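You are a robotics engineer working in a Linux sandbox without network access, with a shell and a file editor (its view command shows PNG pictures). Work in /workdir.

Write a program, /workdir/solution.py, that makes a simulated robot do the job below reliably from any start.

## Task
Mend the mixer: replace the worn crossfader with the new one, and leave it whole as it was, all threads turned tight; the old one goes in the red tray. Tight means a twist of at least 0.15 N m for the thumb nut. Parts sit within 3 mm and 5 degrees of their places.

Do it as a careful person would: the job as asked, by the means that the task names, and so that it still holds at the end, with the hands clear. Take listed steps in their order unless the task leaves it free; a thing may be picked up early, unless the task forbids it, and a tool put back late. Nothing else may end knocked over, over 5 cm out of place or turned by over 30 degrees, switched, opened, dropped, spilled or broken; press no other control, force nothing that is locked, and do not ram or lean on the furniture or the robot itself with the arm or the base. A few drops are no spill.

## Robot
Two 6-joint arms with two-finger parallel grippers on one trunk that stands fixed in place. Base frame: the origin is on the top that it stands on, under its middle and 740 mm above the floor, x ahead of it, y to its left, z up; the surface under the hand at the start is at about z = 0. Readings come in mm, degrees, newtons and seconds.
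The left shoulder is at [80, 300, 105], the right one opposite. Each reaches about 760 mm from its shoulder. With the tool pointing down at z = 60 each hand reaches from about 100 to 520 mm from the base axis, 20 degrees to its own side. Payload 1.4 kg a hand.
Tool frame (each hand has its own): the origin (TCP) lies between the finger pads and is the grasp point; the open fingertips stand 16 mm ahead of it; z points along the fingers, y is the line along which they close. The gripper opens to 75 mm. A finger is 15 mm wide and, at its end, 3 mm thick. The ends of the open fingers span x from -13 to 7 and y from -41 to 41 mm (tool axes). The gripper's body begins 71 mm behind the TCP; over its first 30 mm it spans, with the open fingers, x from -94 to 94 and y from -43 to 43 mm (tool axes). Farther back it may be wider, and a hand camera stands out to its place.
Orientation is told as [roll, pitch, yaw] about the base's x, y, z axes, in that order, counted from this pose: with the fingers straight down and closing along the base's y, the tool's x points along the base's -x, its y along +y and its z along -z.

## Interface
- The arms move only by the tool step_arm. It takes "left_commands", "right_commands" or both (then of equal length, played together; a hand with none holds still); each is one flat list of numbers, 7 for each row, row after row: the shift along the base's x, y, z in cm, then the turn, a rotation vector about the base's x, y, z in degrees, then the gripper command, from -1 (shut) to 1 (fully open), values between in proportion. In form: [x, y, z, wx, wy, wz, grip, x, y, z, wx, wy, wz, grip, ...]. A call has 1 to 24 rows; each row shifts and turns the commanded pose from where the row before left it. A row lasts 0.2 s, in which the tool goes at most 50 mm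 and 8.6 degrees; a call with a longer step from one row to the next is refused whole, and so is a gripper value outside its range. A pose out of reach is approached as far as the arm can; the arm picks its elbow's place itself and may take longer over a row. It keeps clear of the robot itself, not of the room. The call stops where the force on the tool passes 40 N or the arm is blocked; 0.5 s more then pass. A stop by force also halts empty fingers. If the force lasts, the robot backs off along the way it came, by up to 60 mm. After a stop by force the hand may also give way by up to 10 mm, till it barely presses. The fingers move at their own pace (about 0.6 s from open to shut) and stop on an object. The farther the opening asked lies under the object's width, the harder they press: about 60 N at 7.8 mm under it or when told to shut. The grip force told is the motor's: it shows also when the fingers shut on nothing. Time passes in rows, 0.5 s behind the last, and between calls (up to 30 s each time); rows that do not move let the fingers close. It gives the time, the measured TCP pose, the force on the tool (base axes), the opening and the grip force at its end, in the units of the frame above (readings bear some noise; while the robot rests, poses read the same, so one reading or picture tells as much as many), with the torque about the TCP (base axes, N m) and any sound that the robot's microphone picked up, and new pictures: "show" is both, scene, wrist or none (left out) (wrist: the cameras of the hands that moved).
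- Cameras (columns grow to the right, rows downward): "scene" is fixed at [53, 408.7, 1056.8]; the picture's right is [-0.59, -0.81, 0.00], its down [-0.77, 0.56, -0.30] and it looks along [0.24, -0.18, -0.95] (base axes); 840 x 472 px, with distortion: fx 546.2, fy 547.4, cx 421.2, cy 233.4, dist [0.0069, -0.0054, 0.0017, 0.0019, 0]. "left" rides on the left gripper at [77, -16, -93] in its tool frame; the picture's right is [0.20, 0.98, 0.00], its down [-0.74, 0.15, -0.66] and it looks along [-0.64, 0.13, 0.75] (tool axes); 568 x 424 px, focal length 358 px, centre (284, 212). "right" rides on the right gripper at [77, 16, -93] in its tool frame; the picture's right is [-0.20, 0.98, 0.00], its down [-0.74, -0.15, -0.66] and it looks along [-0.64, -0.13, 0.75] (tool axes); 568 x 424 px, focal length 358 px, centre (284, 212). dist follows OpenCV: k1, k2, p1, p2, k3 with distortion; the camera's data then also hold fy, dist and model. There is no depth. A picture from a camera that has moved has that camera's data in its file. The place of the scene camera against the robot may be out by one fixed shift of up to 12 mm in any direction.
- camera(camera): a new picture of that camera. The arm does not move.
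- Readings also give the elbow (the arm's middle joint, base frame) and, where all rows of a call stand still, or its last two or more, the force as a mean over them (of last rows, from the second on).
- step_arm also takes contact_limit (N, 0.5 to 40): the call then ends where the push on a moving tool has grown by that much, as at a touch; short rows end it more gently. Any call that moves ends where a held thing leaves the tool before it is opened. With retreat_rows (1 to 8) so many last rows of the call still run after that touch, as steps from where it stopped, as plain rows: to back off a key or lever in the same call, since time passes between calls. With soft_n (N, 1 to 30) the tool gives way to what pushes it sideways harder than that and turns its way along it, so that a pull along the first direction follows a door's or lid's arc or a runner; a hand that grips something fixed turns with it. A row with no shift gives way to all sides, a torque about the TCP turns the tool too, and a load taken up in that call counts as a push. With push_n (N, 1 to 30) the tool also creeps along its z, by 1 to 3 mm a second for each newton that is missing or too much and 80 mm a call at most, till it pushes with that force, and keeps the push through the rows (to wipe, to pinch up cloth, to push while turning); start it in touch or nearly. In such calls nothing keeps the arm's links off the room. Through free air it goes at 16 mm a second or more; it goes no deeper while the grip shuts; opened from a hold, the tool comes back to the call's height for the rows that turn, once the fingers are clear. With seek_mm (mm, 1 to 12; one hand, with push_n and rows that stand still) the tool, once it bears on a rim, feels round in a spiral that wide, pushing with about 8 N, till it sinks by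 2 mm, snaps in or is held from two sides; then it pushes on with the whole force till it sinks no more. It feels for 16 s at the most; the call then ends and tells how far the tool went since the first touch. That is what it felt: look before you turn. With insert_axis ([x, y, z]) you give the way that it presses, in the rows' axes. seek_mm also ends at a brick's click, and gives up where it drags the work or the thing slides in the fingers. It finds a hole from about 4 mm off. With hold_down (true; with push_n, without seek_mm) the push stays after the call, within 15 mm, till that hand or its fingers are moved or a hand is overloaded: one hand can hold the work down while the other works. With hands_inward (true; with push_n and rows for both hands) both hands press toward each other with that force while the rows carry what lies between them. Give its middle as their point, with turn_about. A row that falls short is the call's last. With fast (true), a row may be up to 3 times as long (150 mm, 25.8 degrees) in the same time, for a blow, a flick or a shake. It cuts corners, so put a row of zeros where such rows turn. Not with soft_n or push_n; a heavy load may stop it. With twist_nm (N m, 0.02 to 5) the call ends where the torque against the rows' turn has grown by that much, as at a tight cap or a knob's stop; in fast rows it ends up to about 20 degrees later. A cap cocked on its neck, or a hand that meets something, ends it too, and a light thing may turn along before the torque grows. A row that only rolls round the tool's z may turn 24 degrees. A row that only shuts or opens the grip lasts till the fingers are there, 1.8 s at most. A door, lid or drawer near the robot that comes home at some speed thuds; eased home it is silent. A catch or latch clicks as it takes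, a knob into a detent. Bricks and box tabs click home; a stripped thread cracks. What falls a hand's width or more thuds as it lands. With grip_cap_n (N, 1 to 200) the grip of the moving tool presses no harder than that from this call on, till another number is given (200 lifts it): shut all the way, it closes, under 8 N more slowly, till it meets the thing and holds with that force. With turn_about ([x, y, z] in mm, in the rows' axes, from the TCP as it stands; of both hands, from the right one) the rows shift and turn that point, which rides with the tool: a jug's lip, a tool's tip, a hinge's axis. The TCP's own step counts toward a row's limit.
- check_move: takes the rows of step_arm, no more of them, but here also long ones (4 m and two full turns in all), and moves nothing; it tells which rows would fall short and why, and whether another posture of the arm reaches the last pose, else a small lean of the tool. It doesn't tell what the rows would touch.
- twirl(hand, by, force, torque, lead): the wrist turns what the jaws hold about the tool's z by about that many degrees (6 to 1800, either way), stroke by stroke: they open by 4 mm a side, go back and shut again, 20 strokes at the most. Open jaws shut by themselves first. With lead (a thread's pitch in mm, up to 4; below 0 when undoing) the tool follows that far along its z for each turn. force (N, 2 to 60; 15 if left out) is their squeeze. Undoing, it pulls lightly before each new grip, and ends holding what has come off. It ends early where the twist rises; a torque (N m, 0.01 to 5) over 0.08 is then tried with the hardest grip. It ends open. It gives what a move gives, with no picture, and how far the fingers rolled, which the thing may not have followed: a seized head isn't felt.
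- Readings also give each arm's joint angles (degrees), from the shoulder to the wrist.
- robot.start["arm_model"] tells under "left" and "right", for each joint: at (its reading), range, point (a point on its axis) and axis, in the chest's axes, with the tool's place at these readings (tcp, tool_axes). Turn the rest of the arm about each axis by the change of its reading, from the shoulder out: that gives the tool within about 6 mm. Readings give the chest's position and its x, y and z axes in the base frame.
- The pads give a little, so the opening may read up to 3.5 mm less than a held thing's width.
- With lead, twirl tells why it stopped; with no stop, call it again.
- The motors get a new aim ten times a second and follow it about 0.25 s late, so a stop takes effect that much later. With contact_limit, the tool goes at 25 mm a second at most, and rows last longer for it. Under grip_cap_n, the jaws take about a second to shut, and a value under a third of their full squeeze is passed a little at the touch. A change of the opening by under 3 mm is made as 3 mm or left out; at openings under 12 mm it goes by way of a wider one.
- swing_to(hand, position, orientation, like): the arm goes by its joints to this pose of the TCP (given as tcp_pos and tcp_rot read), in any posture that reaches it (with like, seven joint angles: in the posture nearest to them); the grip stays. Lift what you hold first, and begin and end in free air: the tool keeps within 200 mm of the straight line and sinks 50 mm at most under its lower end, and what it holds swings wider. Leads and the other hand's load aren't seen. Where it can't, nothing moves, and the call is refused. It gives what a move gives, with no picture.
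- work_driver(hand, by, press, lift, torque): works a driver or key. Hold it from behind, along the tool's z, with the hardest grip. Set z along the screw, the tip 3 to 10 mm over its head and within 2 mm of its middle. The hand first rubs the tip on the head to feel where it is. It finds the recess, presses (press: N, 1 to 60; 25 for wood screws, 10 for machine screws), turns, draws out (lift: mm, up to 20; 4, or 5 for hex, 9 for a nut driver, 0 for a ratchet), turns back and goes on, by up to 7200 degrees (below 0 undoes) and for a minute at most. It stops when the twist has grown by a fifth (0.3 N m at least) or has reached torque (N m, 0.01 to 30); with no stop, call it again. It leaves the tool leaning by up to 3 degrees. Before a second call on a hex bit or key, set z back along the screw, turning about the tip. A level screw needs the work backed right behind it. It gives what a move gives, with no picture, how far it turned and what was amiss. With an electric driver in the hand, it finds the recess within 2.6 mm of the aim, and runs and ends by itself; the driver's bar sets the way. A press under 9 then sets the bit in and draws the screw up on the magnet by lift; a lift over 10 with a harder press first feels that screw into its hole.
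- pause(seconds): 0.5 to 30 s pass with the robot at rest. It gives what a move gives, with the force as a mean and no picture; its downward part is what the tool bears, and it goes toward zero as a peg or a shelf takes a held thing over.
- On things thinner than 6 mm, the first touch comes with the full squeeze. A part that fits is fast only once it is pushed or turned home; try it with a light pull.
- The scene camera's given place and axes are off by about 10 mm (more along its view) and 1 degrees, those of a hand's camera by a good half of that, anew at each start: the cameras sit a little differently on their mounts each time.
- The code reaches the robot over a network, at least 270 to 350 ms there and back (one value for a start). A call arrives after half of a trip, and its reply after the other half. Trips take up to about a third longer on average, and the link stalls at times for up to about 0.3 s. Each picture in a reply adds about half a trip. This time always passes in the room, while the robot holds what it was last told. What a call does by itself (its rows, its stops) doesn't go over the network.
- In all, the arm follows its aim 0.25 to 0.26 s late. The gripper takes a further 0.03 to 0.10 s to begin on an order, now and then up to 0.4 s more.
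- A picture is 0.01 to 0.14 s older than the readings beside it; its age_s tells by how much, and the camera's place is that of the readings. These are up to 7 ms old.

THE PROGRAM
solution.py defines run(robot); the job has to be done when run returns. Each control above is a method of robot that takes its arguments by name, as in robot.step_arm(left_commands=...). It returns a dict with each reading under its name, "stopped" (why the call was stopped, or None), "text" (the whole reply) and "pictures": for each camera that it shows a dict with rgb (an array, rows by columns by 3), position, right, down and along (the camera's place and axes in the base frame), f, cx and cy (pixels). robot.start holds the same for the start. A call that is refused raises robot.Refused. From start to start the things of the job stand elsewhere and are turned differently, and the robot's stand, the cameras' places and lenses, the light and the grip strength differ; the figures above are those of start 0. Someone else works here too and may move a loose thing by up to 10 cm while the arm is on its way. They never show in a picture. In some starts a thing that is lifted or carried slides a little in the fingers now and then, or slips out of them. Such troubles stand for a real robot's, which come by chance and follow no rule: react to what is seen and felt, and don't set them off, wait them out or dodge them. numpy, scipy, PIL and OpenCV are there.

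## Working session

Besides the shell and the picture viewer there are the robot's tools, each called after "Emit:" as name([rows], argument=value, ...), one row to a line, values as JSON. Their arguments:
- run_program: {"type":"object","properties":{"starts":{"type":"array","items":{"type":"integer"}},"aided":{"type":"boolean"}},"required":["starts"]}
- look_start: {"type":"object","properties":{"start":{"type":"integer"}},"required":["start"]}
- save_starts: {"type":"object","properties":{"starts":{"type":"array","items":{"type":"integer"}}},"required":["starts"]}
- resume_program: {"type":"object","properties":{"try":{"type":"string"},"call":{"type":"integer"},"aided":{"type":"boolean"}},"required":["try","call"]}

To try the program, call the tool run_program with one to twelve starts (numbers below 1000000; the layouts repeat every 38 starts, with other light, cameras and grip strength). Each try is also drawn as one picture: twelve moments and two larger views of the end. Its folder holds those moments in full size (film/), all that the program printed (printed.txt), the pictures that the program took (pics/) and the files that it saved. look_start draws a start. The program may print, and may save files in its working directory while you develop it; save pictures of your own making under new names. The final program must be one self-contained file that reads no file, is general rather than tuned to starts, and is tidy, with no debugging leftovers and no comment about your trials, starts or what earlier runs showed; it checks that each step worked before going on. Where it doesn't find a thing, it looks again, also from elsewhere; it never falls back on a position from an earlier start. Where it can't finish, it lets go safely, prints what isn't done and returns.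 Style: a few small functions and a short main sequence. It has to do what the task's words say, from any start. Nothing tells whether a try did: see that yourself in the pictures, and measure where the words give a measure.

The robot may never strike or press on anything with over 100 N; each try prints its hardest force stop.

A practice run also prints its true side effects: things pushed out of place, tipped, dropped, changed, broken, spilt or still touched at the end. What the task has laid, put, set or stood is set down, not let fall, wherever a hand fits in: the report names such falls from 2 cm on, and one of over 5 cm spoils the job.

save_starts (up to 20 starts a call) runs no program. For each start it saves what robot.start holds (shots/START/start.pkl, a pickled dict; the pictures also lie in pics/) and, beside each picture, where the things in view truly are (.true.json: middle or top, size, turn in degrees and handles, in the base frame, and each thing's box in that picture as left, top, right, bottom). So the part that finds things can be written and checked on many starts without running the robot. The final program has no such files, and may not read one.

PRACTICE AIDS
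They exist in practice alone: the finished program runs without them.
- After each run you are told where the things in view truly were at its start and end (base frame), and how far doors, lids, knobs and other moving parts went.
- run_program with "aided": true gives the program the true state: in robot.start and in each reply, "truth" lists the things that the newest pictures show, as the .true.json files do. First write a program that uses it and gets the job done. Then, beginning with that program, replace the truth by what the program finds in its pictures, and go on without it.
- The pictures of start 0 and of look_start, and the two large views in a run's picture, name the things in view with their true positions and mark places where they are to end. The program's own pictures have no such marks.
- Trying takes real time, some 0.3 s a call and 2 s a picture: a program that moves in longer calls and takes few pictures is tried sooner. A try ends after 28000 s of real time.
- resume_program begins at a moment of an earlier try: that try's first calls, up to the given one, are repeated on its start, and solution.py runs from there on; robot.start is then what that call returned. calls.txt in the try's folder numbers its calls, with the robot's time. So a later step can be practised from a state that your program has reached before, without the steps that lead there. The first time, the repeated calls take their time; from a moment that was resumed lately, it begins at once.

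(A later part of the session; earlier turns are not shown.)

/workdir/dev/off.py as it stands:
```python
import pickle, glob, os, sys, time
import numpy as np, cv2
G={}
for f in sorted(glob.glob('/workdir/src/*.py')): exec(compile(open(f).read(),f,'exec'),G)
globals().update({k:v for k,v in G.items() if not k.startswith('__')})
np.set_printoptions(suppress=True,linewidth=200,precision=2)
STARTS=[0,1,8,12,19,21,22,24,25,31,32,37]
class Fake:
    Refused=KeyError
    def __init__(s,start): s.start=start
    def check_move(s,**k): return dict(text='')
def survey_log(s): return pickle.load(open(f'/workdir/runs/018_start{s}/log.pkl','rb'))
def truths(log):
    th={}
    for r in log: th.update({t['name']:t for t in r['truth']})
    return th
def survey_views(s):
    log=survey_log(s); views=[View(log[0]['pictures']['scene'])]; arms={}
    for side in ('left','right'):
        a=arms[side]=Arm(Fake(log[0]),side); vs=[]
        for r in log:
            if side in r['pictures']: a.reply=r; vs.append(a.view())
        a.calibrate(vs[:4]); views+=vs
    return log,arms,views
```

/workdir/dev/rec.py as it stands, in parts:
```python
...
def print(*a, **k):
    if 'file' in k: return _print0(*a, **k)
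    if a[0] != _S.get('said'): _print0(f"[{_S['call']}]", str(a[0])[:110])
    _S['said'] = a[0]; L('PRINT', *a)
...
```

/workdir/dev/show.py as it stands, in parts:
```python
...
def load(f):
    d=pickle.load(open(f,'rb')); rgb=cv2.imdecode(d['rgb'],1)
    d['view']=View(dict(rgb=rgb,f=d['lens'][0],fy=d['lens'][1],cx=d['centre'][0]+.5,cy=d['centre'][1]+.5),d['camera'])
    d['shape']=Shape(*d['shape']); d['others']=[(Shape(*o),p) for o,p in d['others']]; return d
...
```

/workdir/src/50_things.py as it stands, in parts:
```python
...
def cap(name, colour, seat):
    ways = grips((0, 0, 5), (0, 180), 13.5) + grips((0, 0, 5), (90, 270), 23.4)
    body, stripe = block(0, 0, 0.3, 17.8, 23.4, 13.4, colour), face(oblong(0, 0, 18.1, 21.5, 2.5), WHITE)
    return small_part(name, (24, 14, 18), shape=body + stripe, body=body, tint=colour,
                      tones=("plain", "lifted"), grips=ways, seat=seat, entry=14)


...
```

```bash
cd /workdir && cat src/70_job* src/80_main*
```

```text
# ---------------------------------------------------------------- the steps of the job

THREAD, PITCH, CLEAR = 6.2, 1, 4


def face_handily(hand, thing, tipped):
    """Of the like poses of a thing that is upside down, takes the one from which it is tipped best."""
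    site, turns = hand.site_of(thing), np.array([pose(yaw=turn) for turn in thing.turns])
    site = site._replace(places=site.places @ turns)
    ways = [grip for grip in thing.side_grips if (tipped @ grip.pose)[2, 2] < -0.66]
    thing.place = thing.place @ turns[np.max([hand.rate(thing, site, grip) for grip in ways], 0).argmax()]


def ways_to_stand(hand, thing):
    """Pairs of a hand and a site: to roll a part one face on toward upright, or else to lay it handier for that."""
    goal = hand.spots(thing, rolled(thing.size, 0 if stands(thing.place) else thing.short))
    goal, rest = goal if thing.small else hand.before(thing, goal, hand.seats(thing)), rolled(thing.size, 90)
    if thing.place[2, 2] < -0.9:
        lying, tipped = hand.before(thing, hand.spots(thing, rest), goal), rolled(thing.size, 90 + thing.short)
        goal, rest = lying._replace(places=lying.places @ inv(rest) @ tipped), rolled(thing.size, 180)
        face_handily(hand, thing, tipped)
    yield hand, goal
    handy = hand.before(thing, hand.spots(thing, rest), goal)
    yield from ((hand, handy), (hand.helper, goal), (hand.helper, handy))
    yield hand.helper, hand.helper.spots(thing, thing.rest)


def way_to_stand(hand, thing, eager):
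    """The first way that gives an easy grip; an eager hand takes any grip."""
    best, enough = (-np.inf, None), -np.inf if eager else 12
    for rank, (worker, site) in enumerate(ways_to_stand(hand, thing)):
        if worker.best(thing, site):
            worker.helper.rest()
            choice = worker.choose(thing, site)
            score = min(worker.ease(thing, choice[0]), 15) - 3 * rank if choice else -np.inf
            best = max(best, (score, (worker, site)), key=lambda way: way[0])
        if best[0] > enough - 3 * rank:
            break
    if best[1] is None:
        raise Trouble(f"there is no way to move the {thing.name}")
    return best[1]


def stand_up(hand, part):
    """Sees to it that a loose part stands on the mat, where the hand can take it to its seat."""
    for move in range(6):
        if stands(part.place) and not (part.askew or hand.bench.under(part)) and hand.choose(part, hand.seats(part)):
            return hand.helper.rest()
        worker, site = way_to_stand(hand, part, eager=move > 0)
        worker.helper.rest()
        worker.pick_up(part, site)
        worker.set_down(site)
    raise Trouble(f"the {part.name} does not stand")


def pull_out(hand, part, site):
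    """Pulls a cap or the crossfader out of its seat and sets it down."""
    grip = hand.approach(part, site)
    hand.close_in(part, grip.pose)
    hand.shut(part, grip)
    start = hand.arm.tool[2, 3]
    if not (hand.push(8, 88, lambda lag: hand.arm.tool[2, 3] > start + 12) and hand.grips_it()):
        raise Trouble(f"the {part.name} does not come off")
    hand.hold(part)
    hand.set_down(site)


def pull_off(hand, part):
    if part in hand.mixer.parts:
        pull_out(hand, part, hand.spots(part))
    stand_up(hand, part)


def stroke(start, end, lead=0):
    """The steps of the screw motion from one pose to another, with a rise along the thread added."""
    share = expm(logm(end @ inv(start)).real / 18)
    path = [pose(z=lead * k / 18) @ np.linalg.matrix_power(share, k) @ start for k in range(19)]
    return steps_along(path)


def stroke_ends(hand, nut, grip):
    """Finds the aims for the clockwise and the other end of a stroke, and leaves the hand at the first."""
    far = pose(yaw=-grip.stroke) @ grip.pose
    hand.close_in(nut, grip.pose)
    near, hand.as_taken = hand.arm.aim, inv(grip.pose)
    if not any(hand.hover(nut, far, 30) for _ in range(3)):
        raise Trouble("the mixer is never where it was")
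    hand.close_in(nut, far, 15)
    return hand.arm.aim, near


def unscrew(hand, nut):
    arm, site = hand.arm, hand.spots(nut)
    if nut in hand.mixer.parts:
        grip = hand.approach(nut, site)
        start, end = stroke_ends(hand, nut, grip)
        for count in range(1, 14 * 360 // grip.stroke):
            arm.opening, lead = 0, min(PITCH * grip.stroke / 360, THREAD - nut.raised)
            arm.run([STILL] + stroke(start, end, lead), grip_cap_n=200)
            nut.raised += lead
            if not hand.grips_it():
                raise Trouble(f"the fingers lost the {nut.name}")
            if nut.raised > THREAD - 0.01 and count % 2:
                if arm.rise(14) > 8:
                    break
                arm.rise(-14)
            arm.opening = grip.width + PLAY
            arm.run([STILL] + stroke(end, start))
        else:
            raise Trouble(f"the {nut.name} does not come off")
        hand.hold(nut)
        hand.set_down(site)
    stand_up(hand, nut)


def lift_off(hand, plate):
    site = hand.spots(plate)
    if plate in hand.mixer.parts:
        hand.pick_up(plate, site)
        hand.set_down(site)
    stand_up(hand, plate)


def align(hand, seat, heights):
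    """Holds a part right over a seat, unless it already rests on something."""
    part, too_high = hand.held, 0
    for height in heights:
        hand.arm.follow([hand.mixer.place @ seat @ pose(z=height) @ inv(hand.in_hand)], look=True, settle=True, pace=12)
        hand.track(part, least=0.45 if part is hand.mixer.plate else 0.2)
        hand.inspect()
        miss = apply(inv(hand.mixer.place @ seat) @ hand.place_of(part), part.points) - part.points - (0, 0, part.entry)
        too_high += miss[:, 2].min() > 1.5
        if (np.abs(miss[:, :2]).max() < 0.6 and np.abs(miss[:, 2]).max() < 2) or too_high > 1:
            return


def sinks(hand, seat, depth):
    """Lets the held part down, circling where it would first catch; tells whether it went in.

    The height at which a small part is caught tells better than a picture how low it hangs.
    """
    arm, part = hand.arm, hand.held
    spiral = [pose(yaw=45 * k) @ pose(3.5 * np.sin(np.pi * k / 20)) @ pose(yaw=-45 * k) for k in range(21)]
    arm.rise(-8, pace=2)
    arm.run(steps_along(spiral))
    arm.rise(4 - depth - part.sag, pace=3)
    left = apply(inv(hand.mixer.place @ seat) @ hand.place_of(part), part.points) - part.points
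    x, y, height = left.mean(0)
    if height < part.entry - depth + 5 and np.ptp(left[:, 2]) < 10 and np.hypot(x, y) < 8:
        return True
    if part.small:
        hand.deepen(np.clip(height - (part.entry - CLEAR), -2, 5))
    arm.rise(4 + depth + part.sag)
    return False


def lower_into_seat(hand, part, depth):
    """Takes a part and lets it down onto its seat, trying a little aside where it catches."""
    site = hand.seats(part)
    hand.pick_up(part, site)
    seat = hand.carry(site)
    align(hand, seat, [part.entry + 15])
    ahead = heading(inv(hand.mixer.place @ seat) @ hand.arm.tool)
    for aside, turn in [(0, 0)] * 2 + [(2.2, turn) for turn in (0, 180, 60, 240, 120, 300)] + [(4, 0), (4, 180)]:
        align(hand, seat @ pose(*apply(pose(yaw=ahead + turn), (aside, 0, 0))), [part.entry] * 4)
        if sinks(hand, seat, depth):
            return
    raise Trouble(f"the {part.name} does not go onto its seat")


def press_on(hand, part):
    """Presses a part home, after a new grip has let it settle straight on its seat."""
    arm = hand.arm
    stand_up(hand, part)
    arm.sounds = ""
    lower_into_seat(hand, part, part.entry - 1)
    for most in (45, 80):
        arm.relax(3)
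        arm.set_opening(hand.grip.width + 8)
        arm.set_opening(0)
        if hand.push(-5, most, lambda lag: "snap" in arm.sounds):
            arm.relax()
            return hand.let_go(seated=True)
    raise Trouble(f"the {part.name} does not click home")


def lay_on(hand, plate):
    """The plate hides its seat, so the empty hand measures the seat first, from where it will hold the plate."""
    stand_up(hand, plate)
    grip = hand.plan(plate, hand.seats(plate))[0]
    hand.arm.opening, grip.cost = grip.width + PLAY, grip.cost - 6
    if not any(hand.hover(hand.mixer, plate.seat @ grip.pose) for _ in range(3)):
        raise Trouble("the mixer is never where it was")
    for _ in range(2):
        hand.arm.follow([hand.mixer.place @ plate.seat @ pose(z=plate.entry) @ grip.pose], look=True, settle=True, pace=12)
        hand.track(hand.mixer, NEAR)
    lower_into_seat(hand, plate, plate.entry)
    hand.arm.relax(plate.sag)
    hand.let_go(seated=True)


def tighten(hand, idle):
    """Turns the gripped nut on in small steps; tells whether the twist rose well over 0.15 N m."""
    arm, credit = hand.arm, 0
    centre = (arm.tool @ inv(hand.grip.pose))[:3, 3]
    for _ in range(12):
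        step = step_between(arm.tool, pose(*centre, yaw=-3) @ pose(*-centre) @ arm.tool)
        arm.run([step, STILL, STILL])
        credit += max(arm.read("torque")[2] - idle - 0.15, 0)
        if credit > 0.25:
            arm.run([-step])
            return True
    return False


def run_down(hand, nut, grip, idle):
    """Turns a nut on with a light grip till it meets resistance; idle gathers the twists read before that."""
    arm, (end, start) = hand.arm, stroke_ends(hand, nut, grip)
    while nut.raised > -3:
        arm.run([STILL] + stroke(end, start))
        arm.opening, lead, before = 0, np.clip(nut.raised, 0, PITCH * grip.stroke / 360), arm.tool
        ran = arm.play([STILL] + stroke(start, end, -lead) + [STILL] * 2, grip_cap_n=25, twist_nm=0.2)
        nut.raised += PITCH * heading(arm.tool @ inv(before)) / 360
        if arm.read("finger_gap") < grip.width - 6:
            hand.hold(nut)
            raise Trouble(f"the {nut.name} is not on its stud")
        if not ran or arm.read("torque")[2] > np.median(idle) + 0.15:
            return True
        idle.append(arm.read("torque")[2])
        arm.opening = grip.width + PLAY
    return False


def screw_on(hand, nut):
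    """Sets a nut on its stud and turns it tight; one that binds early or never does is taken off again."""
    if nut not in hand.mixer.parts:
        stand_up(hand, nut)
        lower_into_seat(hand, nut, nut.entry - THREAD)
        nut.raised = THREAD
        hand.let_go(seated=True)
    idle = [0.05]
    for _ in range(4):
        grip = hand.approach(nut, hand.seats(nut))
        if not run_down(hand, nut, grip, idle):
            break
        hand.shut(nut, grip)
        tight = tighten(hand, np.median(idle))
        hand.let_go()
        if tight and nut.raised < 2:
            nut.raised = 0
            return
        if tight:
            break
    nut.raised = np.clip(nut.raised, 0, THREAD)
    unscrew(hand, nut)
    raise Trouble(f"the {nut.name} does not get tight")


# ---------------------------------------------------------------- the job

def discover(robot, arms, views, thing):
    """Finds a thing in the views so far, or else in more of them."""
    for swings in ((), (60, 20, 0), (100, -20, 0)):
        if swings:
            views += [view for arm in arms for view in arm.scan(swings)] + [scene_view(robot)]
        thing.place = find(views, thing)
        if thing.place is not None:
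            return thing
    raise Trouble(f"the {thing.name} is not to be seen")


def scene_view(robot):
    return View(robot.camera(camera="scene")["pictures"]["scene"])


def survey(robot):
    """Looks round with all cameras; gives the hand that is to work, the tray and the new crossfader."""
    arms, views = [Arm(robot, "left"), Arm(robot, "right")], [View(robot.start["pictures"]["scene"])]
    for arm in arms:
        own = [arm.view(), *arm.scan((0, 80, 40))]
        arm.calibrate(own)
        views += own
    views.append(scene_view(robot))
    mixer = discover(robot, arms, views, Mixer())
    plate = apply(mixer.place, (0, -90, 0))
    arm, idle = sorted(arms, key=lambda arm: arm.bearing(plate)[1])
    views += idle.scan([0]) + arm.scan((120, 155, -114, -76, -38))
    views.append(scene_view(robot))
    tray = discover(robot, arms, views, red_tray())
    fader = discover(robot, arms, views, crossfader("new crossfader", BLUE, BLUE))
    things = [mixer, tray, fader]
    hand, helper = (Hand(a, Bench(views, things, robot_parts(a, b)), mixer) for a, b in ((arm, idle), (idle, arm)))
    hand.helper, helper.helper = helper, hand
    swing, radius = arm.bearing(plate)
    hand.travel(arm.lookout(swing, np.clip(radius - 90, 120, 290)))
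    hand.locate(mixer)
    return hand, tray, fader


def in_tray(part, tray):
    corners = apply(part.place, part.points) * (1, 1, 0) + (0, 0, tray.middle[2])
    return not (part.lost or part.askew) and tray.distance(corners).max() < 0


def scrap(hand, fader, tray):
    """Pulls the worn crossfader out and sets it down along the middle of the tray."""
    places = np.array([pose(x, 0, 4, yaw=yaw) for x in (-15, 0, 15) for yaw in range(0, 360, 15)])
    bonus = 10 * np.abs(places[:, 0, 0]) - 0.3 * np.abs(places[:, 0, 3])
    if fader in hand.mixer.parts:
        pull_out(hand, fader, Site(places, bonus, tray))
    elif not in_tray(fader, tray):
        site = Site(places @ fader.rest, bonus, tray)
        hand.pick_up(fader, site)
        hand.set_down(site)
    if not in_tray(fader, tray):
        raise Trouble(f"the {fader.name} is not in the tray")


def steps_of_job(mixer, tray, new_fader):
    return [(stand_up, new_fader),
            *((pull_off, part) for part in mixer.caps),
            *((unscrew, part) for part in mixer.nuts),
            (lift_off, mixer.plate),
            (scrap, mixer.fader, tray),
            (press_on, new_fader),
            (lay_on, mixer.plate),
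            *((screw_on, part) for part in mixer.nuts),
            *((press_on, part) for part in mixer.caps)]


def describe(step, part, *_):
    return f"{step.__name__.replace('_', ' ')} the {part.name}"


def works(action, *arguments):
    """Runs an action, and tells what went wrong if it did not work."""
    try:
        action(*arguments)
    except Trouble as trouble:
        print(f"Trouble: {trouble}.")
        return False
    return True


def attempt(hand, step, part, *more):
    """Tries a step a few times, with the hands freed after each try that fails."""
    for _ in range(6):
        if works(step, hand, part, *more):
            return True
        worker = hand if hand.helper.resting else hand.helper
        worker.distrust(part)
        if not any(works(worker.recover, part) for _ in range(3)):
            return False
    return False


def run(robot):
    try:
        hand, tray, new_fader = survey(robot)
    except Trouble as trouble:
        return print(f"Nothing is done: {trouble}.")
    steps = steps_of_job(hand.mixer, tray, new_fader)
    while steps and attempt(hand, *steps[0]):
        steps.pop(0)
    works(hand.rest)
    works(hand.helper.rest)
    print(f"Not done: {', '.join(describe(*step) for step in steps)}." if steps else "The mixer is mended.")
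```

```bash
cd /workdir && cat tmp/s2.py && echo ------- && cat tmp/s1.py && echo ------ && cat tmp/s3.py && echo ----- && cat dev/drop.py && cat dev/ed.py
```

```text
import sys; sys.path.insert(0,'/workdir/dev'); sys.path.insert(0,'/workdir/tmp')
from s1 import *
def get2(r):
    d=get(r); k=r[1]; sh,p=d['others'][k]
    faces=[(c,n,BLACK if col==PANEL and abs(n[2])<.5 else col) for c,n,col in sh.faces]; d['others'][k]=(Shape(faces,sh.lines),p); return d
def go(r):
    d=get2(r); v=d['views'][0]; th=d['thing']; votes=v.votes(th.tint,d['others'],False); out=[]; t=time.time()
    mp=d['others'][r[1]][1]
    for g,_ in old_guesses([v],th)+list(new_guesses([v],th,d['others']))[:40]:
        p,s=home_in(v,th,g,d['others'])
        if not s: continue
        _,n1,own=render(v,[(th.shape,p),*v.hand]); m=own==0
        _,n2,own2=render(v,d['others'])
        ring=(cv2.dilate(m.astype(np.uint8),np.ones((13,13)))>0)&~(cv2.dilate(m.astype(np.uint8),np.ones((5,5)))>0)
        c=apply(p,(0,0,th.size[2]/2)); lo=apply(inv(mp)@p if r[3] else p,th.points)[:,2].min()
        out.append(dict(p=p,s=s,l=likelihood(v,th,p),nov=(votes[m]>0).mean(),hid=(votes[m]==0).mean(),ring=(votes[ring]>0).mean(),occ=(n2[m]>n1[m]).mean(),loc=apply(inv(mp),c),lo=lo,px=v.pixels(c),n=m.sum(),twin=min([norm(c[:2]-q[:2]) for q in d.get('taken',[])]+[999])))
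    return r,out,time.time()-t
if __name__=='__main__':
    R=pickle.load(open('/workdir/tmp/lost.pkl','rb'))
    res=Pool(2).map(go,R,2); pickle.dump(res,open('/workdir/tmp/lost2.pkl','wb')); print(np.mean([x[2] for x in res]))
-------
import sys; sys.path.insert(0,'/workdir/dev')
from refind import *
from multiprocessing import Pool
def strays(view, thing, others, floor):
    colours, nearness, owner = render(view, view.hand + others)
    tint=TINTS.index(thing.tint)
    known = (owner >= 0) & tints_of(colours)[tint] & (colours != PANEL).any(-1) | (owner==0)
    known = cv2.dilate(known.astype(np.uint8), np.ones((7, 7)))
    grey = view.lifted.rgb.max(-1).clip(0,380)/1.5
    around = cv2.medianBlur(grey.astype(np.uint8),75)
    mask = view.tints[tint] & ((grey < around - 12.) | (thing.tint==RED))
    raw=mask.copy()
    mask = cv2.morphologyEx((mask & (known==0)).astype(np.uint8), cv2.MORPH_OPEN, cv2.getStructuringElement(cv2.MORPH_ELLIPSE,(7,7)))
    mask = cv2.morphologyEx(mask, cv2.MORPH_CLOSE, cv2.getStructuringElement(cv2.MORPH_ELLIPSE,(9,9)))
    n,lab,stats,cent=cv2.connectedComponentsWithStats(mask)
    out=[]
    for k in range(1,n):
        ray=np.r_[(cent[k]-view.centre)/view.lens,1]; d=view.camera[:3,:3]@ray
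        u,v=cent[k].round().astype(int)
        if d[2]>-.3: continue
        depth=1/nearness[v,u] if nearness[v,u] else (floor-view.camera[2,3])/d[2]
        depth+=8/d[2]
        area=stats[k,4]*(depth/view.lens[0])**2/norm(ray)
        out.append((k,area,view.camera[:3,3]+d*depth,stats[k,2:4].max()*depth/view.lens[0]))
    return out,lab,raw,known
def get(r):
    f,k,p,s,_,_=r; d=load_find(f)
    if s: d['others'][k]=(d['others'][k][0],p)
    return d
def go(r):
    d=get(r); v=d['views'][0]; out,lab,raw,known=strays(v,d['thing'],d['others'],0)
    im=np.clip(255*(v.rgb/255)**.6,0,255).astype(np.uint8); good=0
    for k,a,pt,span in out:
        ok=130<a<800 and span<50; good+=ok
        cs,_=cv2.findContours((lab==k).astype(np.uint8),0,1); cv2.drawContours(im,cs,-1,(255,0,255) if ok else (0,200,255),2 if ok else 1)
    im=cv2.resize(im,None,fx=.42,fy=.42,interpolation=cv2.INTER_AREA); cv2.putText(im,r[0].split('start')[1].split('/')[0]+':'+r[0].split('/')[-1][:11],(2,12),0,.45,(255,255,0),1)
    return im,good
if __name__=='__main__':
    R=pickle.load(open('/workdir/tmp/lost.pkl','rb')); a,b,st=map(int,sys.argv[1:4])
    res=Pool(2).map(go,R[a:b:st]); ims=[x[0] for x in res]; print([x[1] for x in res]); n=6
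    ims+=[ims[0]*0]*(-len(ims)%n)
    cv2.imwrite('/workdir/tmp/o.png',np.vstack([np.hstack(ims[i:i+n]) for i in range(0,len(ims),n)])[...,::-1])
------
import sys; sys.path.insert(0,'/workdir/dev'); sys.path.insert(0,'/workdir/tmp')
from s2 import *
res=pickle.load(open('/workdir/tmp/lost2.pkl','rb')); items=[]
for r,out,_ in res:
    out=[o for o in out if o['twin']>25 and o['nov']>.3 and o['occ']<.5]
    if out: o=max(out,key=lambda o:o['s']*o['l']*min(o['nov'],.7)); items.append((o['s']*min(o['nov'],.7)/.7,r,o))
items.sort(key=lambda x:-x[0]); print(len(items)); ims=[]
for sc,r,o in items:
    d=load_find(r[0]); v=d['views'][0]; im=np.clip(255*(v.rgb/255)**.6,0,255).astype(np.uint8); h=int(np.sqrt(o['n'])*1.3)+8
    im=cv2.resize(cv2.getRectSubPix(im,(2*h,2*h),tuple(o['px'].tolist())),(104,104),interpolation=cv2.INTER_AREA)
    im=np.vstack([im,np.zeros((26,104,3),np.uint8)])
    cv2.putText(im,f"{sc:.2f} r{o['ring']:.1f} z{o['lo']:.0f}",(1,114),0,.36,(255,255,0),1); cv2.putText(im,r[0].split('start')[1].split('/')[0]+':'+r[0].split('/')[-1][1:4]+f" {'nut' if 'nut' in r[0] else 'cap'} {o['p'][2,2]:.0f}",(1,127),0,.36,(0,255,255),1); ims.append(im)
n=14; ims+=[ims[0]*0]*(-len(ims)%n)
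cv2.imwrite('/workdir/tmp/o.png',np.vstack([np.hstack(ims[i:i+n]) for i in range(0,len(ims),n)])[...,::-1])
-----

_travel0, _survey1 = Hand.travel, survey
def survey(robot):
    rng = np.random.default_rng(int(robot.start['pictures']['scene']['rgb'].sum()) + _cfg().get('seed', 0))
    _S['drops'] = {int(rng.choice(g)): rng.uniform(0.02, 1) for g in ([6, 9], [7, 8], [1, 2, 3, 4, 5], [10, 11, 12, 13, 14])}
    if 'drops' in _cfg(): _S['drops'] = {int(k): v for k, v in _cfg()['drops'].items()}
    L('DROPS', _S['drops']); return _survey1(robot)
def _travel(self, goal):
    k = _S.get('k', 0) - 1
    if self.held and k in _S['drops']:
        share = _S['drops'].pop(k); path = self.route(goal)
        far = np.cumsum([norm((a - b)[:2, 3]) for a, b in zip([self.arm.tool] + path, path)]); n = min(np.searchsorted(far, share * far[-1]) + 1, len(path) - 1)
        self.arm.follow(path[:n]); self.arm.opening = self.grip.width + 12; self.arm.follow(path[n:n + 2]); self.arm.set_opening(0)
        raise Trouble(f'DROP {self.held.name} {share:.2f}')
    return _travel0(self, goal)
Hand.travel = _travel
def _p(f): return '/workdir/'+(f if '/' in f else f'src/{f}.py')
def sub(f,a,b):
    f=_p(f); s=open(f).read(); assert s.count(a)==1,(f,a,s.count(a)); open(f,'w').write(s.replace(a,b))
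def between(f,a,b,new):
    f=_p(f); s=open(f).read(); i=s.index(a); j=s.index(b,i) if b else len(s); open(f,'w').write(s[:i]+new+s[j:])
```

```bash
cd /workdir && cat dev/rec.py && cat dev/ck.py && cat build.sh && cat dev/offck.py && ls runs | tail -40
```

```text
# ---- practice recorder (not part of the final program)
import pickle as _pickle, json as _json, os as _os, time as _time, traceback as _tb
np.set_printoptions(suppress=True, linewidth=200, precision=1)
_LOG = open('log.txt', 'w'); _S = dict(call=0, pic=0, truth={}, views=[], t=0)
def L(*a):
    print(f"[{_S['call']}|{_S['t']:.0f}]", *a, file=_LOG); _LOG.flush()
class _Proxy:
    def __init__(s, r): s._r = r; s.start = r.start; s.Refused = r.Refused
    def __getattr__(s, n):
        f = getattr(s._r, n)
        def g(**k):
            _S['call'] += 1
            if _S['t'] > _S.get('cap', 1e9): raise RuntimeError('practice time cap')
            try: r = f(**k)
            except s._r.Refused as e: L('REFUSED', n, e); raise
            _S['t'] = r.get('time', _S['t'])
            for t in r.get('truth') or []: _S['truth'][t['name']] = t
            _S['now'] = r.get('truth') or _S.get('now')
            if n == 'step_arm':
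                side = 'left' if 'left_commands' in k else 'right'; rows = np.reshape(k[side + '_commands'], (-1, 7))
                o = {a: b for a, b in k.items() if 'commands' not in a and a != 'show'}
                L('   .', side[0], len(rows), 'd', rows[:, :3].sum(0) * 10, rows[:, 3:6].sum(0), '->', np.array(r[side + '_tcp_pos']), np.array(r[side + '_tcp_rot']),
                  'gap', r[side + '_finger_gap'], 'F', np.array(r[side + '_ft_force']), 'Tz', r[side + '_torque'][2], o or '', 'PIC' if r['pictures'] else '', ('HEARD ' + str(r['heard'])) if r.get('heard') else '', ('STOP ' + str(r['stopped'])) if r['stopped'] else '', [(a, b) for a, b in r.items() if 'reach' in a] or '')
                if 'seek_mm' in k: L('   text', [l for l in r['text'].split('\n') if not l.startswith(('left_', 'right_', 'chest', 'time'))])
            if n == 'check_move' and 'every' not in r['text']: L('   check', r['text'][:150])
            return r
        return g
def _wrap(cls, name, fmt):
    f = getattr(cls, name)
    def g(s, *a, **k):
        r = f(s, *a, **k)
        try: L(name, fmt(s, r, *a, **k))
        except Exception as e: L(name, 'logfail', repr(e))
        return r
    setattr(cls, name, g)
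_fit0 = fit
def fit(view, shape, guess, spread, others=(), search=0, faint=30):
    r = _fit0(view, shape, guess, spread, others, search, faint); _S['fit'] = (view, shape, guess, r, others, spread, search); return r
def _snap(tag):
    view, shape, guess, (place, q), others, spread, search = _S['fit']
    _os.makedirs('fits', exist_ok=True)
    _pickle.dump(dict(rgb=cv2.imencode('.png', view.rgb.astype(np.uint8))[1], lens=view.lens, centre=view.centre, camera=view.camera, shape=(shape.faces, shape.lines), guess=guess, place=place, q=q, spread=spread, search=search,
                      others=[((o.faces, o.lines), p) for o, p in others], truth=_S.get('now')), open(f"fits/{_S['call']:04d}_{tag}.pkl", 'wb'))
    return f"q={q:.2f} moved {step_between(guess, place)}"
_measure0 = measure
def measure(view, thing, guess, doubt, others, search, centre=UPRIGHT):
    r = _S['score'] = _measure0(view, thing, guess, doubt, others, search, centre)
    _S['fit'] = (view, (thing.closeup or thing.shape).at(inv(centre)), guess @ centre, (r[0] @ centre, r[1]), view.hand + others, doubt, search); return r
_wrap(Hand, 'track', lambda s, r, thing, *a, **k: f"{thing.name} {r} {_snap('track')} miss {step_between(s.arm.tool, s.place_of(thing))[:3]}")
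_wrap(Hand, 'inspect', lambda s, r: f"{s.held.name} {_snap('inspect')}")
_wrap(Hand, 'feel_level', lambda s, r, thing, g: f"{thing.name} level {thing.level:.1f}")
_wrap(Hand, 'locate', lambda s, r, thing, *a, **k: f"{thing.name} at {thing.place[:3, 3]} up {thing.place[2, :3]} hd {heading(thing.place):.0f} truth {[(t['centre'], t['yaw']) for t in _S.get('now') or [] if 'centre' in t and norm(np.array(t['centre'][:2]) - thing.place[:2, 3]) < 40]}")
_wrap(Hand, 'plan', lambda s, r, thing, site: f"{thing.name} w{r[0].width} lean{r[0].lean} to {(site.frame @ r[1])[:3, 3]} roll {s.arm.posture(s.place_of(thing) @ r[0].pose)[5]:.0f}->{s.arm.posture(site.frame @ r[1] @ r[0].pose)[5]:.0f}")
_sinks0 = sinks
def sinks(hand, seat, depth):
    _S['left'] = None; rise = hand.arm.rise
    def rec(h, pace=6):
        if h > 0: _S['left'] = (inv(hand.mixer.place @ seat) @ hand.place_of(hand.held))[:3, 3]
        return rise(h, pace)
    hand.arm.rise = rec
    try: r = _sinks0(hand, seat, depth)
    finally: del hand.arm.rise
    L('SINKS', hand.held.name, r, (inv(hand.mixer.place @ seat) @ hand.place_of(hand.held))[:3, 3] if r else _S['left'], 'entry-depth', hand.held.entry - depth); return r
_find0 = find
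def find(views, thing, others=(), possible=lambda place: True):
    h = getattr(getattr(possible, 'func', None), '__self__', None); taken = [h.place_of(o)[:3, 3] for o in h.bench.things + h.mixer.parts if o is not thing and o.small and thing.small] if h else []
    r = _find0(views, thing, others, possible); _os.makedirs('finds', exist_ok=True); sh = lambda l: [((o.faces, o.lines), p) for o, p in l]
    _pickle.dump(dict(views=[dict(rgb=cv2.imencode('.png', v.rgb.astype(np.uint8))[1], lens=v.lens, centre=v.centre, camera=v.camera, hand=sh(v.hand)) for v in views], name=thing.name, parts=[p.name for p in getattr(thing, 'parts', [])],
        others=sh(others), old=thing.place, lost=thing.lost, taken=taken, result=r, truth=list(_S['truth'].values())), open(f"finds/{_S['call']:04d}_{thing.name.replace(' ', '-')}.pkl", 'wb'))
    L('find', thing.name, 'LOST' if thing.lost else '', len(views), None if r is None else (r[:3, 3], round(heading(r)), round(r[2, 2], 2)))
    return r
def _parts(mixer, tray, fader): return [mixer, tray, fader, mixer.fader, mixer.plate, *mixer.nuts, *mixer.caps]
def _dump(hand, tray, fader, k):
    helper = hand.helper; al = _parts(hand.mixer, tray, fader)
    _pickle.dump(dict(step=k, call=_S['call'], side=hand.arm.side, hands=[dict(mount=h.arm.mount, opening=h.arm.opening, mat=h.bench.mat.astype(np.float16), open=h.bench.open.astype(np.float16)) for h in (hand, helper)],
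                      places=[t.place for t in al], raised=[t.raised for t in al], lost=[t.lost for t in al], loose=[al.index(t) for t in hand.bench.things], parts=[al.index(t) for t in hand.mixer.parts]), open(f'ck{k:02d}.pkl', 'wb'))
def _load(robot, c):
    d = _pickle.load(open(f"/workdir/runs/{c['try']}/ck{c['step']:02d}.pkl", 'rb')); _S['call'] = d['call']
    now = robot.start; robot.start = _pickle.load(open('/workdir/shots/0/start.pkl', 'rb'))
    arms = [Arm(robot, s) for s in (d['side'], 'left' if d['side'] == 'right' else 'right')]
    mixer, tray, fader = Mixer(), red_tray(), crossfader("new crossfader", BLUE, BLUE); al = _parts(mixer, tray, fader)
    for t, p, r in zip(al, d['places'], d['raised']): t.place, t.raised = p, r
    for t, l in zip(al, d.get("lost", [])): t.lost = l
    things = [al[i] for i in d['loose']]; mixer.parts = [al[i] for i in d['parts']]; hands = []
    for a, b, h in zip(arms, arms[::-1], d['hands']):
        a.reply, a.mount, a.opening = now, h['mount'], h['opening']; a.aim = a.tool
        bench = Bench.__new__(Bench); bench.things, bench.fixtures = things, robot_parts(a, b); xx, yy = np.meshgrid(*[np.arange(360) * 5] * 2); bench.cells = np.dstack([xx - 600, yy - 900, 0 * xx]); bench.mat, bench.open = h['mat'].astype(np.float32), h['open'].astype(np.float32)
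        hands.append(Hand(a, bench, mixer))
    hands[0].helper, hands[1].helper = hands[::-1]
    return hands[0], tray, fader
_survey0, _steps0, _attempt0, _run0 = survey, steps_of_job, attempt, run
def _cfg(): return _CFG
def survey(robot):
    _S['first'] = 0; _S['last'] = _cfg().get('last', 99); _S['cap'] = robot.start['time'] + _cfg().get('cap', 3000)
    if robot.start['time'] > 0:
        c = min(_cfg()['resume'], key=lambda c: norm(np.array(c['tcp']) - robot.start[c['side'] + '_tcp_pos']))
        _S['which'] = _cfg()['resume'].index(c); _S['first'] = c['step']; r = _load(robot, c)
    else: r = _survey0(robot)
    _S['state'] = r; L('SURVEY', r[0].arm.side, [(t.name, t.place[:2, 3], round(heading(t.place))) for t in r[0].bench.things])
    return r
def steps_of_job(*a):
    _S['k'] = _S['first']; return _steps0(*a)[_S['first']:_S['last'] + 1]
def attempt(hands, *st):
    k = _S['k']; _S['k'] += 1; _dump(*_S['state'], k); arm = _S['state'][0].arm
    L('STEP', k, st[0].__name__, st[1].name, _json.dumps(dict(side=arm.side, tcp=list(arm.read('tcp_pos'))))); return _attempt0(hands, *st)
_print0 = print
def print(*a, **k):
    if 'file' in k: return _print0(*a, **k)
    if a[0] != _S.get('said'): _print0(f"[{_S['call']}]", str(a[0])[:110])
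    _S['said'] = a[0]; L('PRINT', *a)
def run(robot):
    try: _run0(_Proxy(robot))
    except SystemError: pass
    except Exception:
        L('CRASH', _tb.format_exc()); _print0(_tb.format_exc()[-330:])
    L('END cpu', round(_time.process_time()))
"""ck.py [last=N] TRY:STEP ... : sets up resumes; prints call numbers"""
import sys,json,re
cfg=dict(resume=[])
for a in sys.argv[1:]:
    if '=' in a: cfg[a.split('=')[0]]=int(a.split('=')[1]); continue
    t,k=a.split(':')
    l=next(l for l in open(f'/workdir/runs/{t}/log.txt') if f'] STEP {k} ' in l)
    cfg['resume'].append({'try':t,'step':int(k),**json.loads(l[l.index('{'):])}); print(t,'call',l[1:l.index('|')],l[:l.index('{')])
json.dump(cfg,open('/workdir/tmp/cfg.json','w'))
cd /workdir; cat src/*.py > solution.py
[ -n "$1" ] && printf '\n\n_CFG = %s\n' "$(python3 -c "import json;print(repr(json.load(open('tmp/cfg.json'))))")" >> solution.py
for t in "$@"; do cat dev/$t.py >> solution.py; done
"""offline checkpoint loader: hand, helper, tray, fader = ck(TRY, step)"""
import sys; sys.path.insert(0,'/workdir/dev')
from off import *
def ck(t,k):
    d=pickle.load(open(f'/workdir/runs/{t}/ck{k:02d}.pkl','rb')); robot=Fake(pickle.load(open('/workdir/shots/0/start.pkl','rb')))
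    arms=[Arm(robot,s) for s in (d['side'],'left' if d['side']=='right' else 'right')]
    mixer,tray,fader=Mixer(),red_tray(),crossfader("new crossfader",BLUE,BLUE); al=[mixer,tray,fader,mixer.fader,mixer.plate,*mixer.nuts,*mixer.caps]
    for th,p,r in zip(al,d['places'],d['raised']): th.place,th.raised=p,r
    things=[al[i] for i in d['loose']]; mixer.parts=[al[i] for i in d['parts']]; hands=[]
    for a,b,h in zip(arms,arms[::-1],d['hands']):
        a.mount=h['mount']; bench=Bench.__new__(Bench); bench.things,bench.fixtures=things,robot_parts(a,b); xx,yy=np.meshgrid(*[np.arange(360)*5]*2); bench.cells=np.dstack([xx-600,yy-900,0*xx]); bench.mat,bench.open=h['mat'].astype(np.float32),h['open'].astype(np.float32)
        hands.append(Hand(a,bench,mixer))
    hands[0].helper,hands[1].helper=hands[::-1]
    for th,l in zip(al,d.get("lost",[])): th.lost=l
    return hands[0],hands[1],tray,fader
def why(h,th,g,site=None):
    site=site or h.site_of(th); tools=h.tools(th,site,g); sl=[h.arm.slack(pose(z=l)@tools).min() for l in (0,20,45,75)]; pts=apply(tools,hand_points(g.width+PLAY))
    return f"w{g.width} lean{g.lean} slack {np.round(sl)} down {tools[0,0,2,2]:.2f} room {h.bench.room(pts,[th,site.host]).min():.0f} body {h.bench.room(pts[...,16:,:],[th]).min():.0f} low {pts[...,4:,2].min():.0f} rate {h.rate(th,site,g)[0]:.0f}"
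035_start5
036_start5
037_start5
038_start55
038_start56
038_start58
038_start61
038_start64
038_start65
038_start66
038_start67
038_start68
038_start71
038_start72
038_start73
039_start5
040_start10
040_start25
040_start32
040_start36
040_start37
040_start56
040_start58
040_start61
040_start64
040_start67
040_start7
040_start8
041_start101
041_start102
041_start105
041_start107
041_start108
041_start112
041_start83
041_start86
041_start94
041_start96
041_start97
041_start99
```

```bash
cd /workdir && for t in runs/040_*; do echo "== $t"; grep -E 'PRINT' $t/log.txt | sed 's/PRINT //; s/Trouble: //' | cut -c1-90 | awk '{k=$0; sub(/^\[[0-9|]*\] /,"",k); if(k!=p) print; p=k}' | tail -7; done
```

```text
== runs/040_start10
[140|321] DROP right cap 0.83.
[316|927] DROP face plate 0.73.
[343|988] DROP worn crossfader 0.73.
[679|1983] there is no way to move the right cap.
[733|2283] Not done: press on the right cap, press on the red cap.
== runs/040_start25
[65|203] DROP left cap 0.52.
[71|216] there is no way to move the left cap.
[99|376] Not done: pull off the left cap, pull off the right cap, pull off the red cap, un
== runs/040_start32
[92|273] DROP left cap 0.03.
[113|378] there is no way to move the left cap.
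[135|471] Not done: pull off the left cap, pull off the right cap, pull off the red cap, u
== runs/040_start36
[985|2576] DROP right cap 0.86.
[1015|2657] the fingers missed the right cap.
[1042|2734] the right cap is never where it was.
[1068|2802] the fingers missed the right cap.
[1091|2863] the fingers do not get around the right cap.
[1113|2922] there is no way to move the right cap.
[1120|2948] Not done: press on the right cap, press on the red cap.
== runs/040_start37
[95|265] DROP right cap 0.43.
[107|310] there is no way to move the right cap.
[191|640] Not done: pull off the right cap, pull off the red cap, unscrew the left nut, un
== runs/040_start56
[276|853] DROP right nut 0.20.
[358|1023] DROP new crossfader 0.49.
[407|1137] stopped in row 1 (left hand): the force on the tool passed its limit at 42 N (t
[482|1293] DROP face plate 0.74.
[650|1788] there is no way to move the right nut.
[692|1968] Not done: screw on the right nut, press on the left cap, press on the right cap
== runs/040_start58
[427|1149] DROP worn crossfader 0.91.
[439|1178] the worn crossfader is not where it was.
[477|1280] the worn crossfader is never where it was.
[487|1307] the worn crossfader is not where it was.
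[523|1403] the worn crossfader is never where it was.
[533|1430] the worn crossfader is not where it was.
[540|1452] Not done: scrap the worn crossfader, press on the new crossfader, lay on the fa
== runs/040_start61
[27|102] there is no way to move the new crossfader.
[108|293] DROP left cap 0.55.
[113|303] there is no way to move the left cap.
[143|471] Not done: pull off the left cap, pull off the right cap, pull off the red cap, u
== runs/040_start64
[127|326] DROP right cap 0.22.
[161|465] the right cap is never where it was.
[176|523] there is no way to move the right cap.
[208|640] the fingers do not get around the right cap.
[241|811] Not done: pull off the right cap, pull off the red cap, unscrew the left nut, un
== runs/040_start67
[90|254] DROP left cap 0.66.
[109|310] there is no way to move the left cap.
[154|501] stopped in row 5 (right hand): the arm was blocked (forearm on something outside
[169|550] stopped in row 23 (right hand): the arm was blocked (forearm on something outsid
[199|657] Not done: pull off the left cap, pull off the right cap, pull off the red cap, u
== runs/040_start7
[98|255] DROP right cap 0.07.
[336|1017] DROP face plate 0.30.
[384|1114] DROP new crossfader 0.34.
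[799|2242] DROP red cap 0.53.
[843|2359] the red cap is not to be seen.
[859|2411] there is no way to move the red cap.
[913|2605] Not done: press on the red cap.
== runs/040_start8
[29|124] the fingers missed the new crossfader.
[64|238] the fingers do not get around the new crossfader.
[172|508] DROP right cap 0.83.
[186|566] there is no way to move the right cap.
[221|734] Not done: pull off the right cap, pull off the red cap, unscrew the left nut, un
```

```bash
cd /workdir && cat dev/refind.py && cat dev/off.py && cat dev/regress.py
```

```text
import sys; sys.path.insert(0,'/workdir/dev')
from off import *
def load_find(f):
    d=pickle.load(open(f,'rb')); sh=lambda l:[(Shape(*o),p) for o,p in l]
    d['views']=[View(dict(rgb=cv2.imdecode(v['rgb'],1),f=v['lens'][0],fy=v['lens'][1],cx=v['centre'][0]+.5,cy=v['centre'][1]+.5),v['camera'],sh(v['hand'])) for v in d['views']]
    m=Mixer(); al={t.name:t for t in [m,red_tray(),crossfader('new crossfader',BLUE,BLUE),*m.parts]}
    if d['name']=='mixer': m.parts=[al[n] for n in d['parts']]
    d['thing']=al[d['name']]; d['thing'].place=d['old']; d['thing'].lost=d.get('lost',False); d['others']=sh(d['others']); return d
_h0=G['home_in']
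def explain(d,top=5):
    out=[]
    def m(view,thing,guess,others):
        p,s=_h0(view,thing,guess,others)
        out.append((s,f"  v{d['views'].index(view)} {guess[:3,3].round()} {heading(guess):.0f} -> {p[:3,3].round()} {heading(p):.0f} up{p[2,2]:.2f} s{s:.2f}")); return p,s
    G['home_in']=m; r=find(d['views'],d['thing'],d['others'],lambda p: all(norm((p[:3,3]-q)[:2])>25 for q in d.get('taken',()))); G['home_in']=_h0
    d['trials']=out
    if top: print(len(out),'trials\n'+'\n'.join(o[1] for o in sorted(out,key=lambda o:-o[0])[:top]))
    return r
if __name__=='__main__':
    ims=[]
    for a in sys.argv[1:]:
        t,c=a.split(':')
        for f in glob.glob(f'/workdir/runs/{t}/finds/{int(c):04d}*'):
            d=load_find(f); print(f,'old',None if d['old'] is None else (d['old'][:3,3],round(heading(d['old'])))); r=explain(d)
            v=d['views'][-1]; im=np.clip(255*(v.rgb/255)**.7,0,255).astype(np.uint8)
            if r is not None:
                for u in v.pixels(apply(r,Edges(v,d['thing'].closeup or d['thing'].shape,r,v.hand,30).points)): cv2.circle(im,tuple(u.round().astype(int).tolist()),1,(255,255,0),-1)
            ims.append(cv2.resize(np.hstack([im,np.array(TINTS)[v.tints.argmax(0)].astype(np.uint8)]),(852,318),interpolation=cv2.INTER_AREA))
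    cv2.imwrite('/workdir/tmp/o.png',np.vstack(ims)[...,::-1])
import pickle, glob, os, sys, time
import numpy as np, cv2
G={}
for f in sorted(glob.glob('/workdir/src/*.py')): exec(compile(open(f).read(),f,'exec'),G)
globals().update({k:v for k,v in G.items() if not k.startswith('__')})
np.set_printoptions(suppress=True,linewidth=200,precision=2)
STARTS=[0,1,8,12,19,21,22,24,25,31,32,37]
class Fake:
    Refused=KeyError
    def __init__(s,start): s.start=start
    def check_move(s,**k): return dict(text='')
def survey_log(s): return pickle.load(open(f'/workdir/runs/018_start{s}/log.pkl','rb'))
def truths(log):
    th={}
    for r in log: th.update({t['name']:t for t in r['truth']})
    return th
def survey_views(s):
    log=survey_log(s); views=[View(log[0]['pictures']['scene'])]; arms={}
    for side in ('left','right'):
        a=arms[side]=Arm(Fake(log[0]),side); vs=[]
        for r in log:
            if side in r['pictures']: a.reply=r; vs.append(a.view())
        a.calibrate(vs[:4]); views+=vs
    return log,arms,views
"""regress.py GLOB [name] : re-runs recorded finds, lists those that differ"""
import sys; sys.path.insert(0,'/workdir/dev')
from refind import *
from collections import defaultdict
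cv2.setNumThreads(1)
sc=defaultdict(list); t0=time.time()
for f in sorted(sum((glob.glob(f'/workdir/runs/{g}/finds/*{sys.argv[2] if len(sys.argv)>2 else ""}*') for g in sys.argv[1].split(',')),[])):
    d=load_find(f); r=explain(d,0); o=d['result']; th=d['thing']; s=max([t[0] for t in d['trials']],default=0)
    mid=lambda p:apply(p,(0,0,th.size[2]/2))
    fm=lambda p:None if p is None else f"{mid(p).round()} {heading(p):.0f} up{p[2,2]:.1f}"
    if r is not None: sc[th.name.split()[-1] if 'red' not in th.name else th.name].append((s,len(d['trials'])))
    if (r is None)!=(o is None) or (r is not None and (norm((mid(r)-mid(o))[:2])>(12 if d['old'] is None else 5) or abs(r[2,2]-o[2,2])>.2)):
        p=r if r is not None else o
        tr=min(((t['centre'],t['yaw']) for t in d['truth'] if 'centre' in t and t['name'].split()[-1]==th.name.split()[-1]),key=lambda c:norm(np.array(c[0][:2])-p[:2,3]),default=None)
        print(f[14:-4].replace('/finds/',':'),'was',fm(o),'now',fm(r),'s%.2f'%s,tr,flush=True)
for k,v in sc.items(): v=np.array(v); print(k,len(v),np.percentile(v[:,0],[0,5,25,50]),'trials',v[:,1].mean().round())
print('%.0f s'%(time.time()-t0))
```

```bash
cd /workdir && ls runs/040_start25 runs/040_start25/finds | head -50; tail -c 1500 runs/040_start25/printed.txt; grep -E 'locate|find' runs/040_start25/log.txt | tail -8 | cut -c1-170
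```

```text
runs/040_start25:
calls.txt
ck00.pkl
ck01.pkl
film
film.png
finds
fits
log.txt
pics
printed.txt
solution.py

runs/040_start25/finds:
0007_mixer.pkl
0016_new-crossfader.pkl
0016_red-tray.pkl
0019_mixer.pkl
0026_new-crossfader.pkl
0045_new-crossfader.pkl
0071_left-cap.pkl
0075_left-cap.pkl
0079_left-cap.pkl
0083_left-cap.pkl
0089_left-cap.pkl
0093_left-cap.pkl
0097_left-cap.pkl
[65] Trouble: DROP left cap 0.52.
[71] Trouble: there is no way to move the left cap.
[99] Not done: pull off the left cap, pull off the right cap, pull off the red cap, unscrew the left nut, unscrew t
[83|290] find left cap LOST 1 (array([ 449. , -285.2,   26.5]), 46, np.float64(-1.0))
[83|290] locate left cap at [ 449.  -285.2   26.5] up [-0. -0. -1.] hd 46 truth []
[89|317] find left cap LOST 1 (array([ 455. , -298.2,  -11.2]), 45, np.float64(0.0))
[89|317] locate left cap at [ 455.  -298.2  -11.2] up [ 0. -1.  0.] hd 45 truth []
[93|330] find left cap LOST 1 (array([522. , -85.5,  21.1]), 137, np.float64(-1.0))
[93|330] locate left cap at [522.  -85.5  21.1] up [-0. -0. -1.] hd -43 truth []
[97|361] find left cap LOST 1 (array([ 367.2, -176.5,   58.1]), 45, np.float64(0.0))
[97|361] locate left cap at [ 367.2 -176.5   58.1] up [-0. -1.  0.] hd 45 truth [([383.0, -177.0, 69.0], 132.0), ([332.0, -175.0, 72.0], 132.0)]
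```

```bash
cd /workdir && cat > tmp/t1.py <<'E'
import sys; sys.path.insert(0,'/workdir/dev')
from off import *
d=pickle.load(open('/workdir/runs/040_start25/finds/0097_left-cap.pkl','rb'))
for t in d['truth']: print({k:v for k,v in t.items() if k!='box'})
E
python3 tmp/t1.py | cut -c1-260
```

```text
{'name': 'scratch mixer', 'centre': [328.0, -227.0, 38.0], 'size': [220.0, 300.0, 76.0], 'yaw': 132.0, 'tilt': 0, 'foot_top_z': [0.0, 76.0]}
{'name': 'face plate', 'centre': [383.0, -177.0, 69.0], 'size': [218.0, 147.0, 21.0], 'yaw': 132.0, 'tilt': 0, 'foot_top_z': [58.0, 79.0]}
{'name': 'thumb nut', 'centre': [361.0, -82.0, 69.0], 'size': [24.0, 24.0, 16.0], 'yaw': 132.0, 'tilt': 0, 'foot_top_z': [61.0, 77.0]}
{'name': 'black fader cap', 'centre': [332.0, -175.0, 72.0], 'size': [24.0, 14.0, 18.0], 'yaw': 132.0, 'tilt': 0, 'foot_top_z': [63.0, 81.0]}
{'name': 'red fader cap', 'centre': [407.0, -155.0, 72.0], 'size': [14.0, 24.0, 18.0], 'yaw': 132.0, 'tilt': 0, 'foot_top_z': [63.0, 81.0]}
{'name': 'worn crossfader', 'centre': [407.0, -155.0, 54.0], 'size': [84.0, 20.0, 38.0], 'yaw': 132.0, 'tilt': 0, 'foot_top_z': [35.0, 73.0]}
{'name': 'scrap tray', 'top': [451.0, -519.0, 4.0], 'size': [144.0, 104.0], 'yaw': 118.0}
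{'name': 'red tray', 'centre': [451.0, -519.0, 13.0], 'size': [150.0, 110.0, 25.0], 'yaw': 118.0, 'tilt': 0, 'foot_top_z': [0.0, 25.0]}
{'name': 'leaflet', 'centre': [269.0, -677.0, 133.0], 'size': [420.0, 193.0, 265.0], 'yaw': 127.0, 'tilt': 0, 'foot_top_z': [0.0, 265.0]}
{'name': 'new crossfader', 'centre': [-212.0, -103.0, 19.0], 'size': [84.0, 20.0, 38.0], 'yaw': -137.0, 'tilt': 0, 'foot_top_z': [0.0, 39.0]}
{'name': 'cable tie tub', 'centre': [-276.0, -389.0, 56.0], 'size': [64.0, 64.0, 112.0], 'yaw': 135.0, 'tilt': 0, 'foot_top_z': [0.0, 112.0]}
{'name': 'jack packet', 'centre': [-354.0, -297.0, 20.0], 'size': [100.0, 60.0, 40.0], 'yaw': 142.0, 'tilt': 0, 'foot_top_z': [0.0, 40.0]}
{'name': 'contact cleaner tin', 'centre': [-438.0, -212.0, 70.0], 'size': [48.0, 48.0, 140.0], 'yaw': 135.0, 'tilt': 0, 'foot_top_z': [0.0, 140.0]}
```

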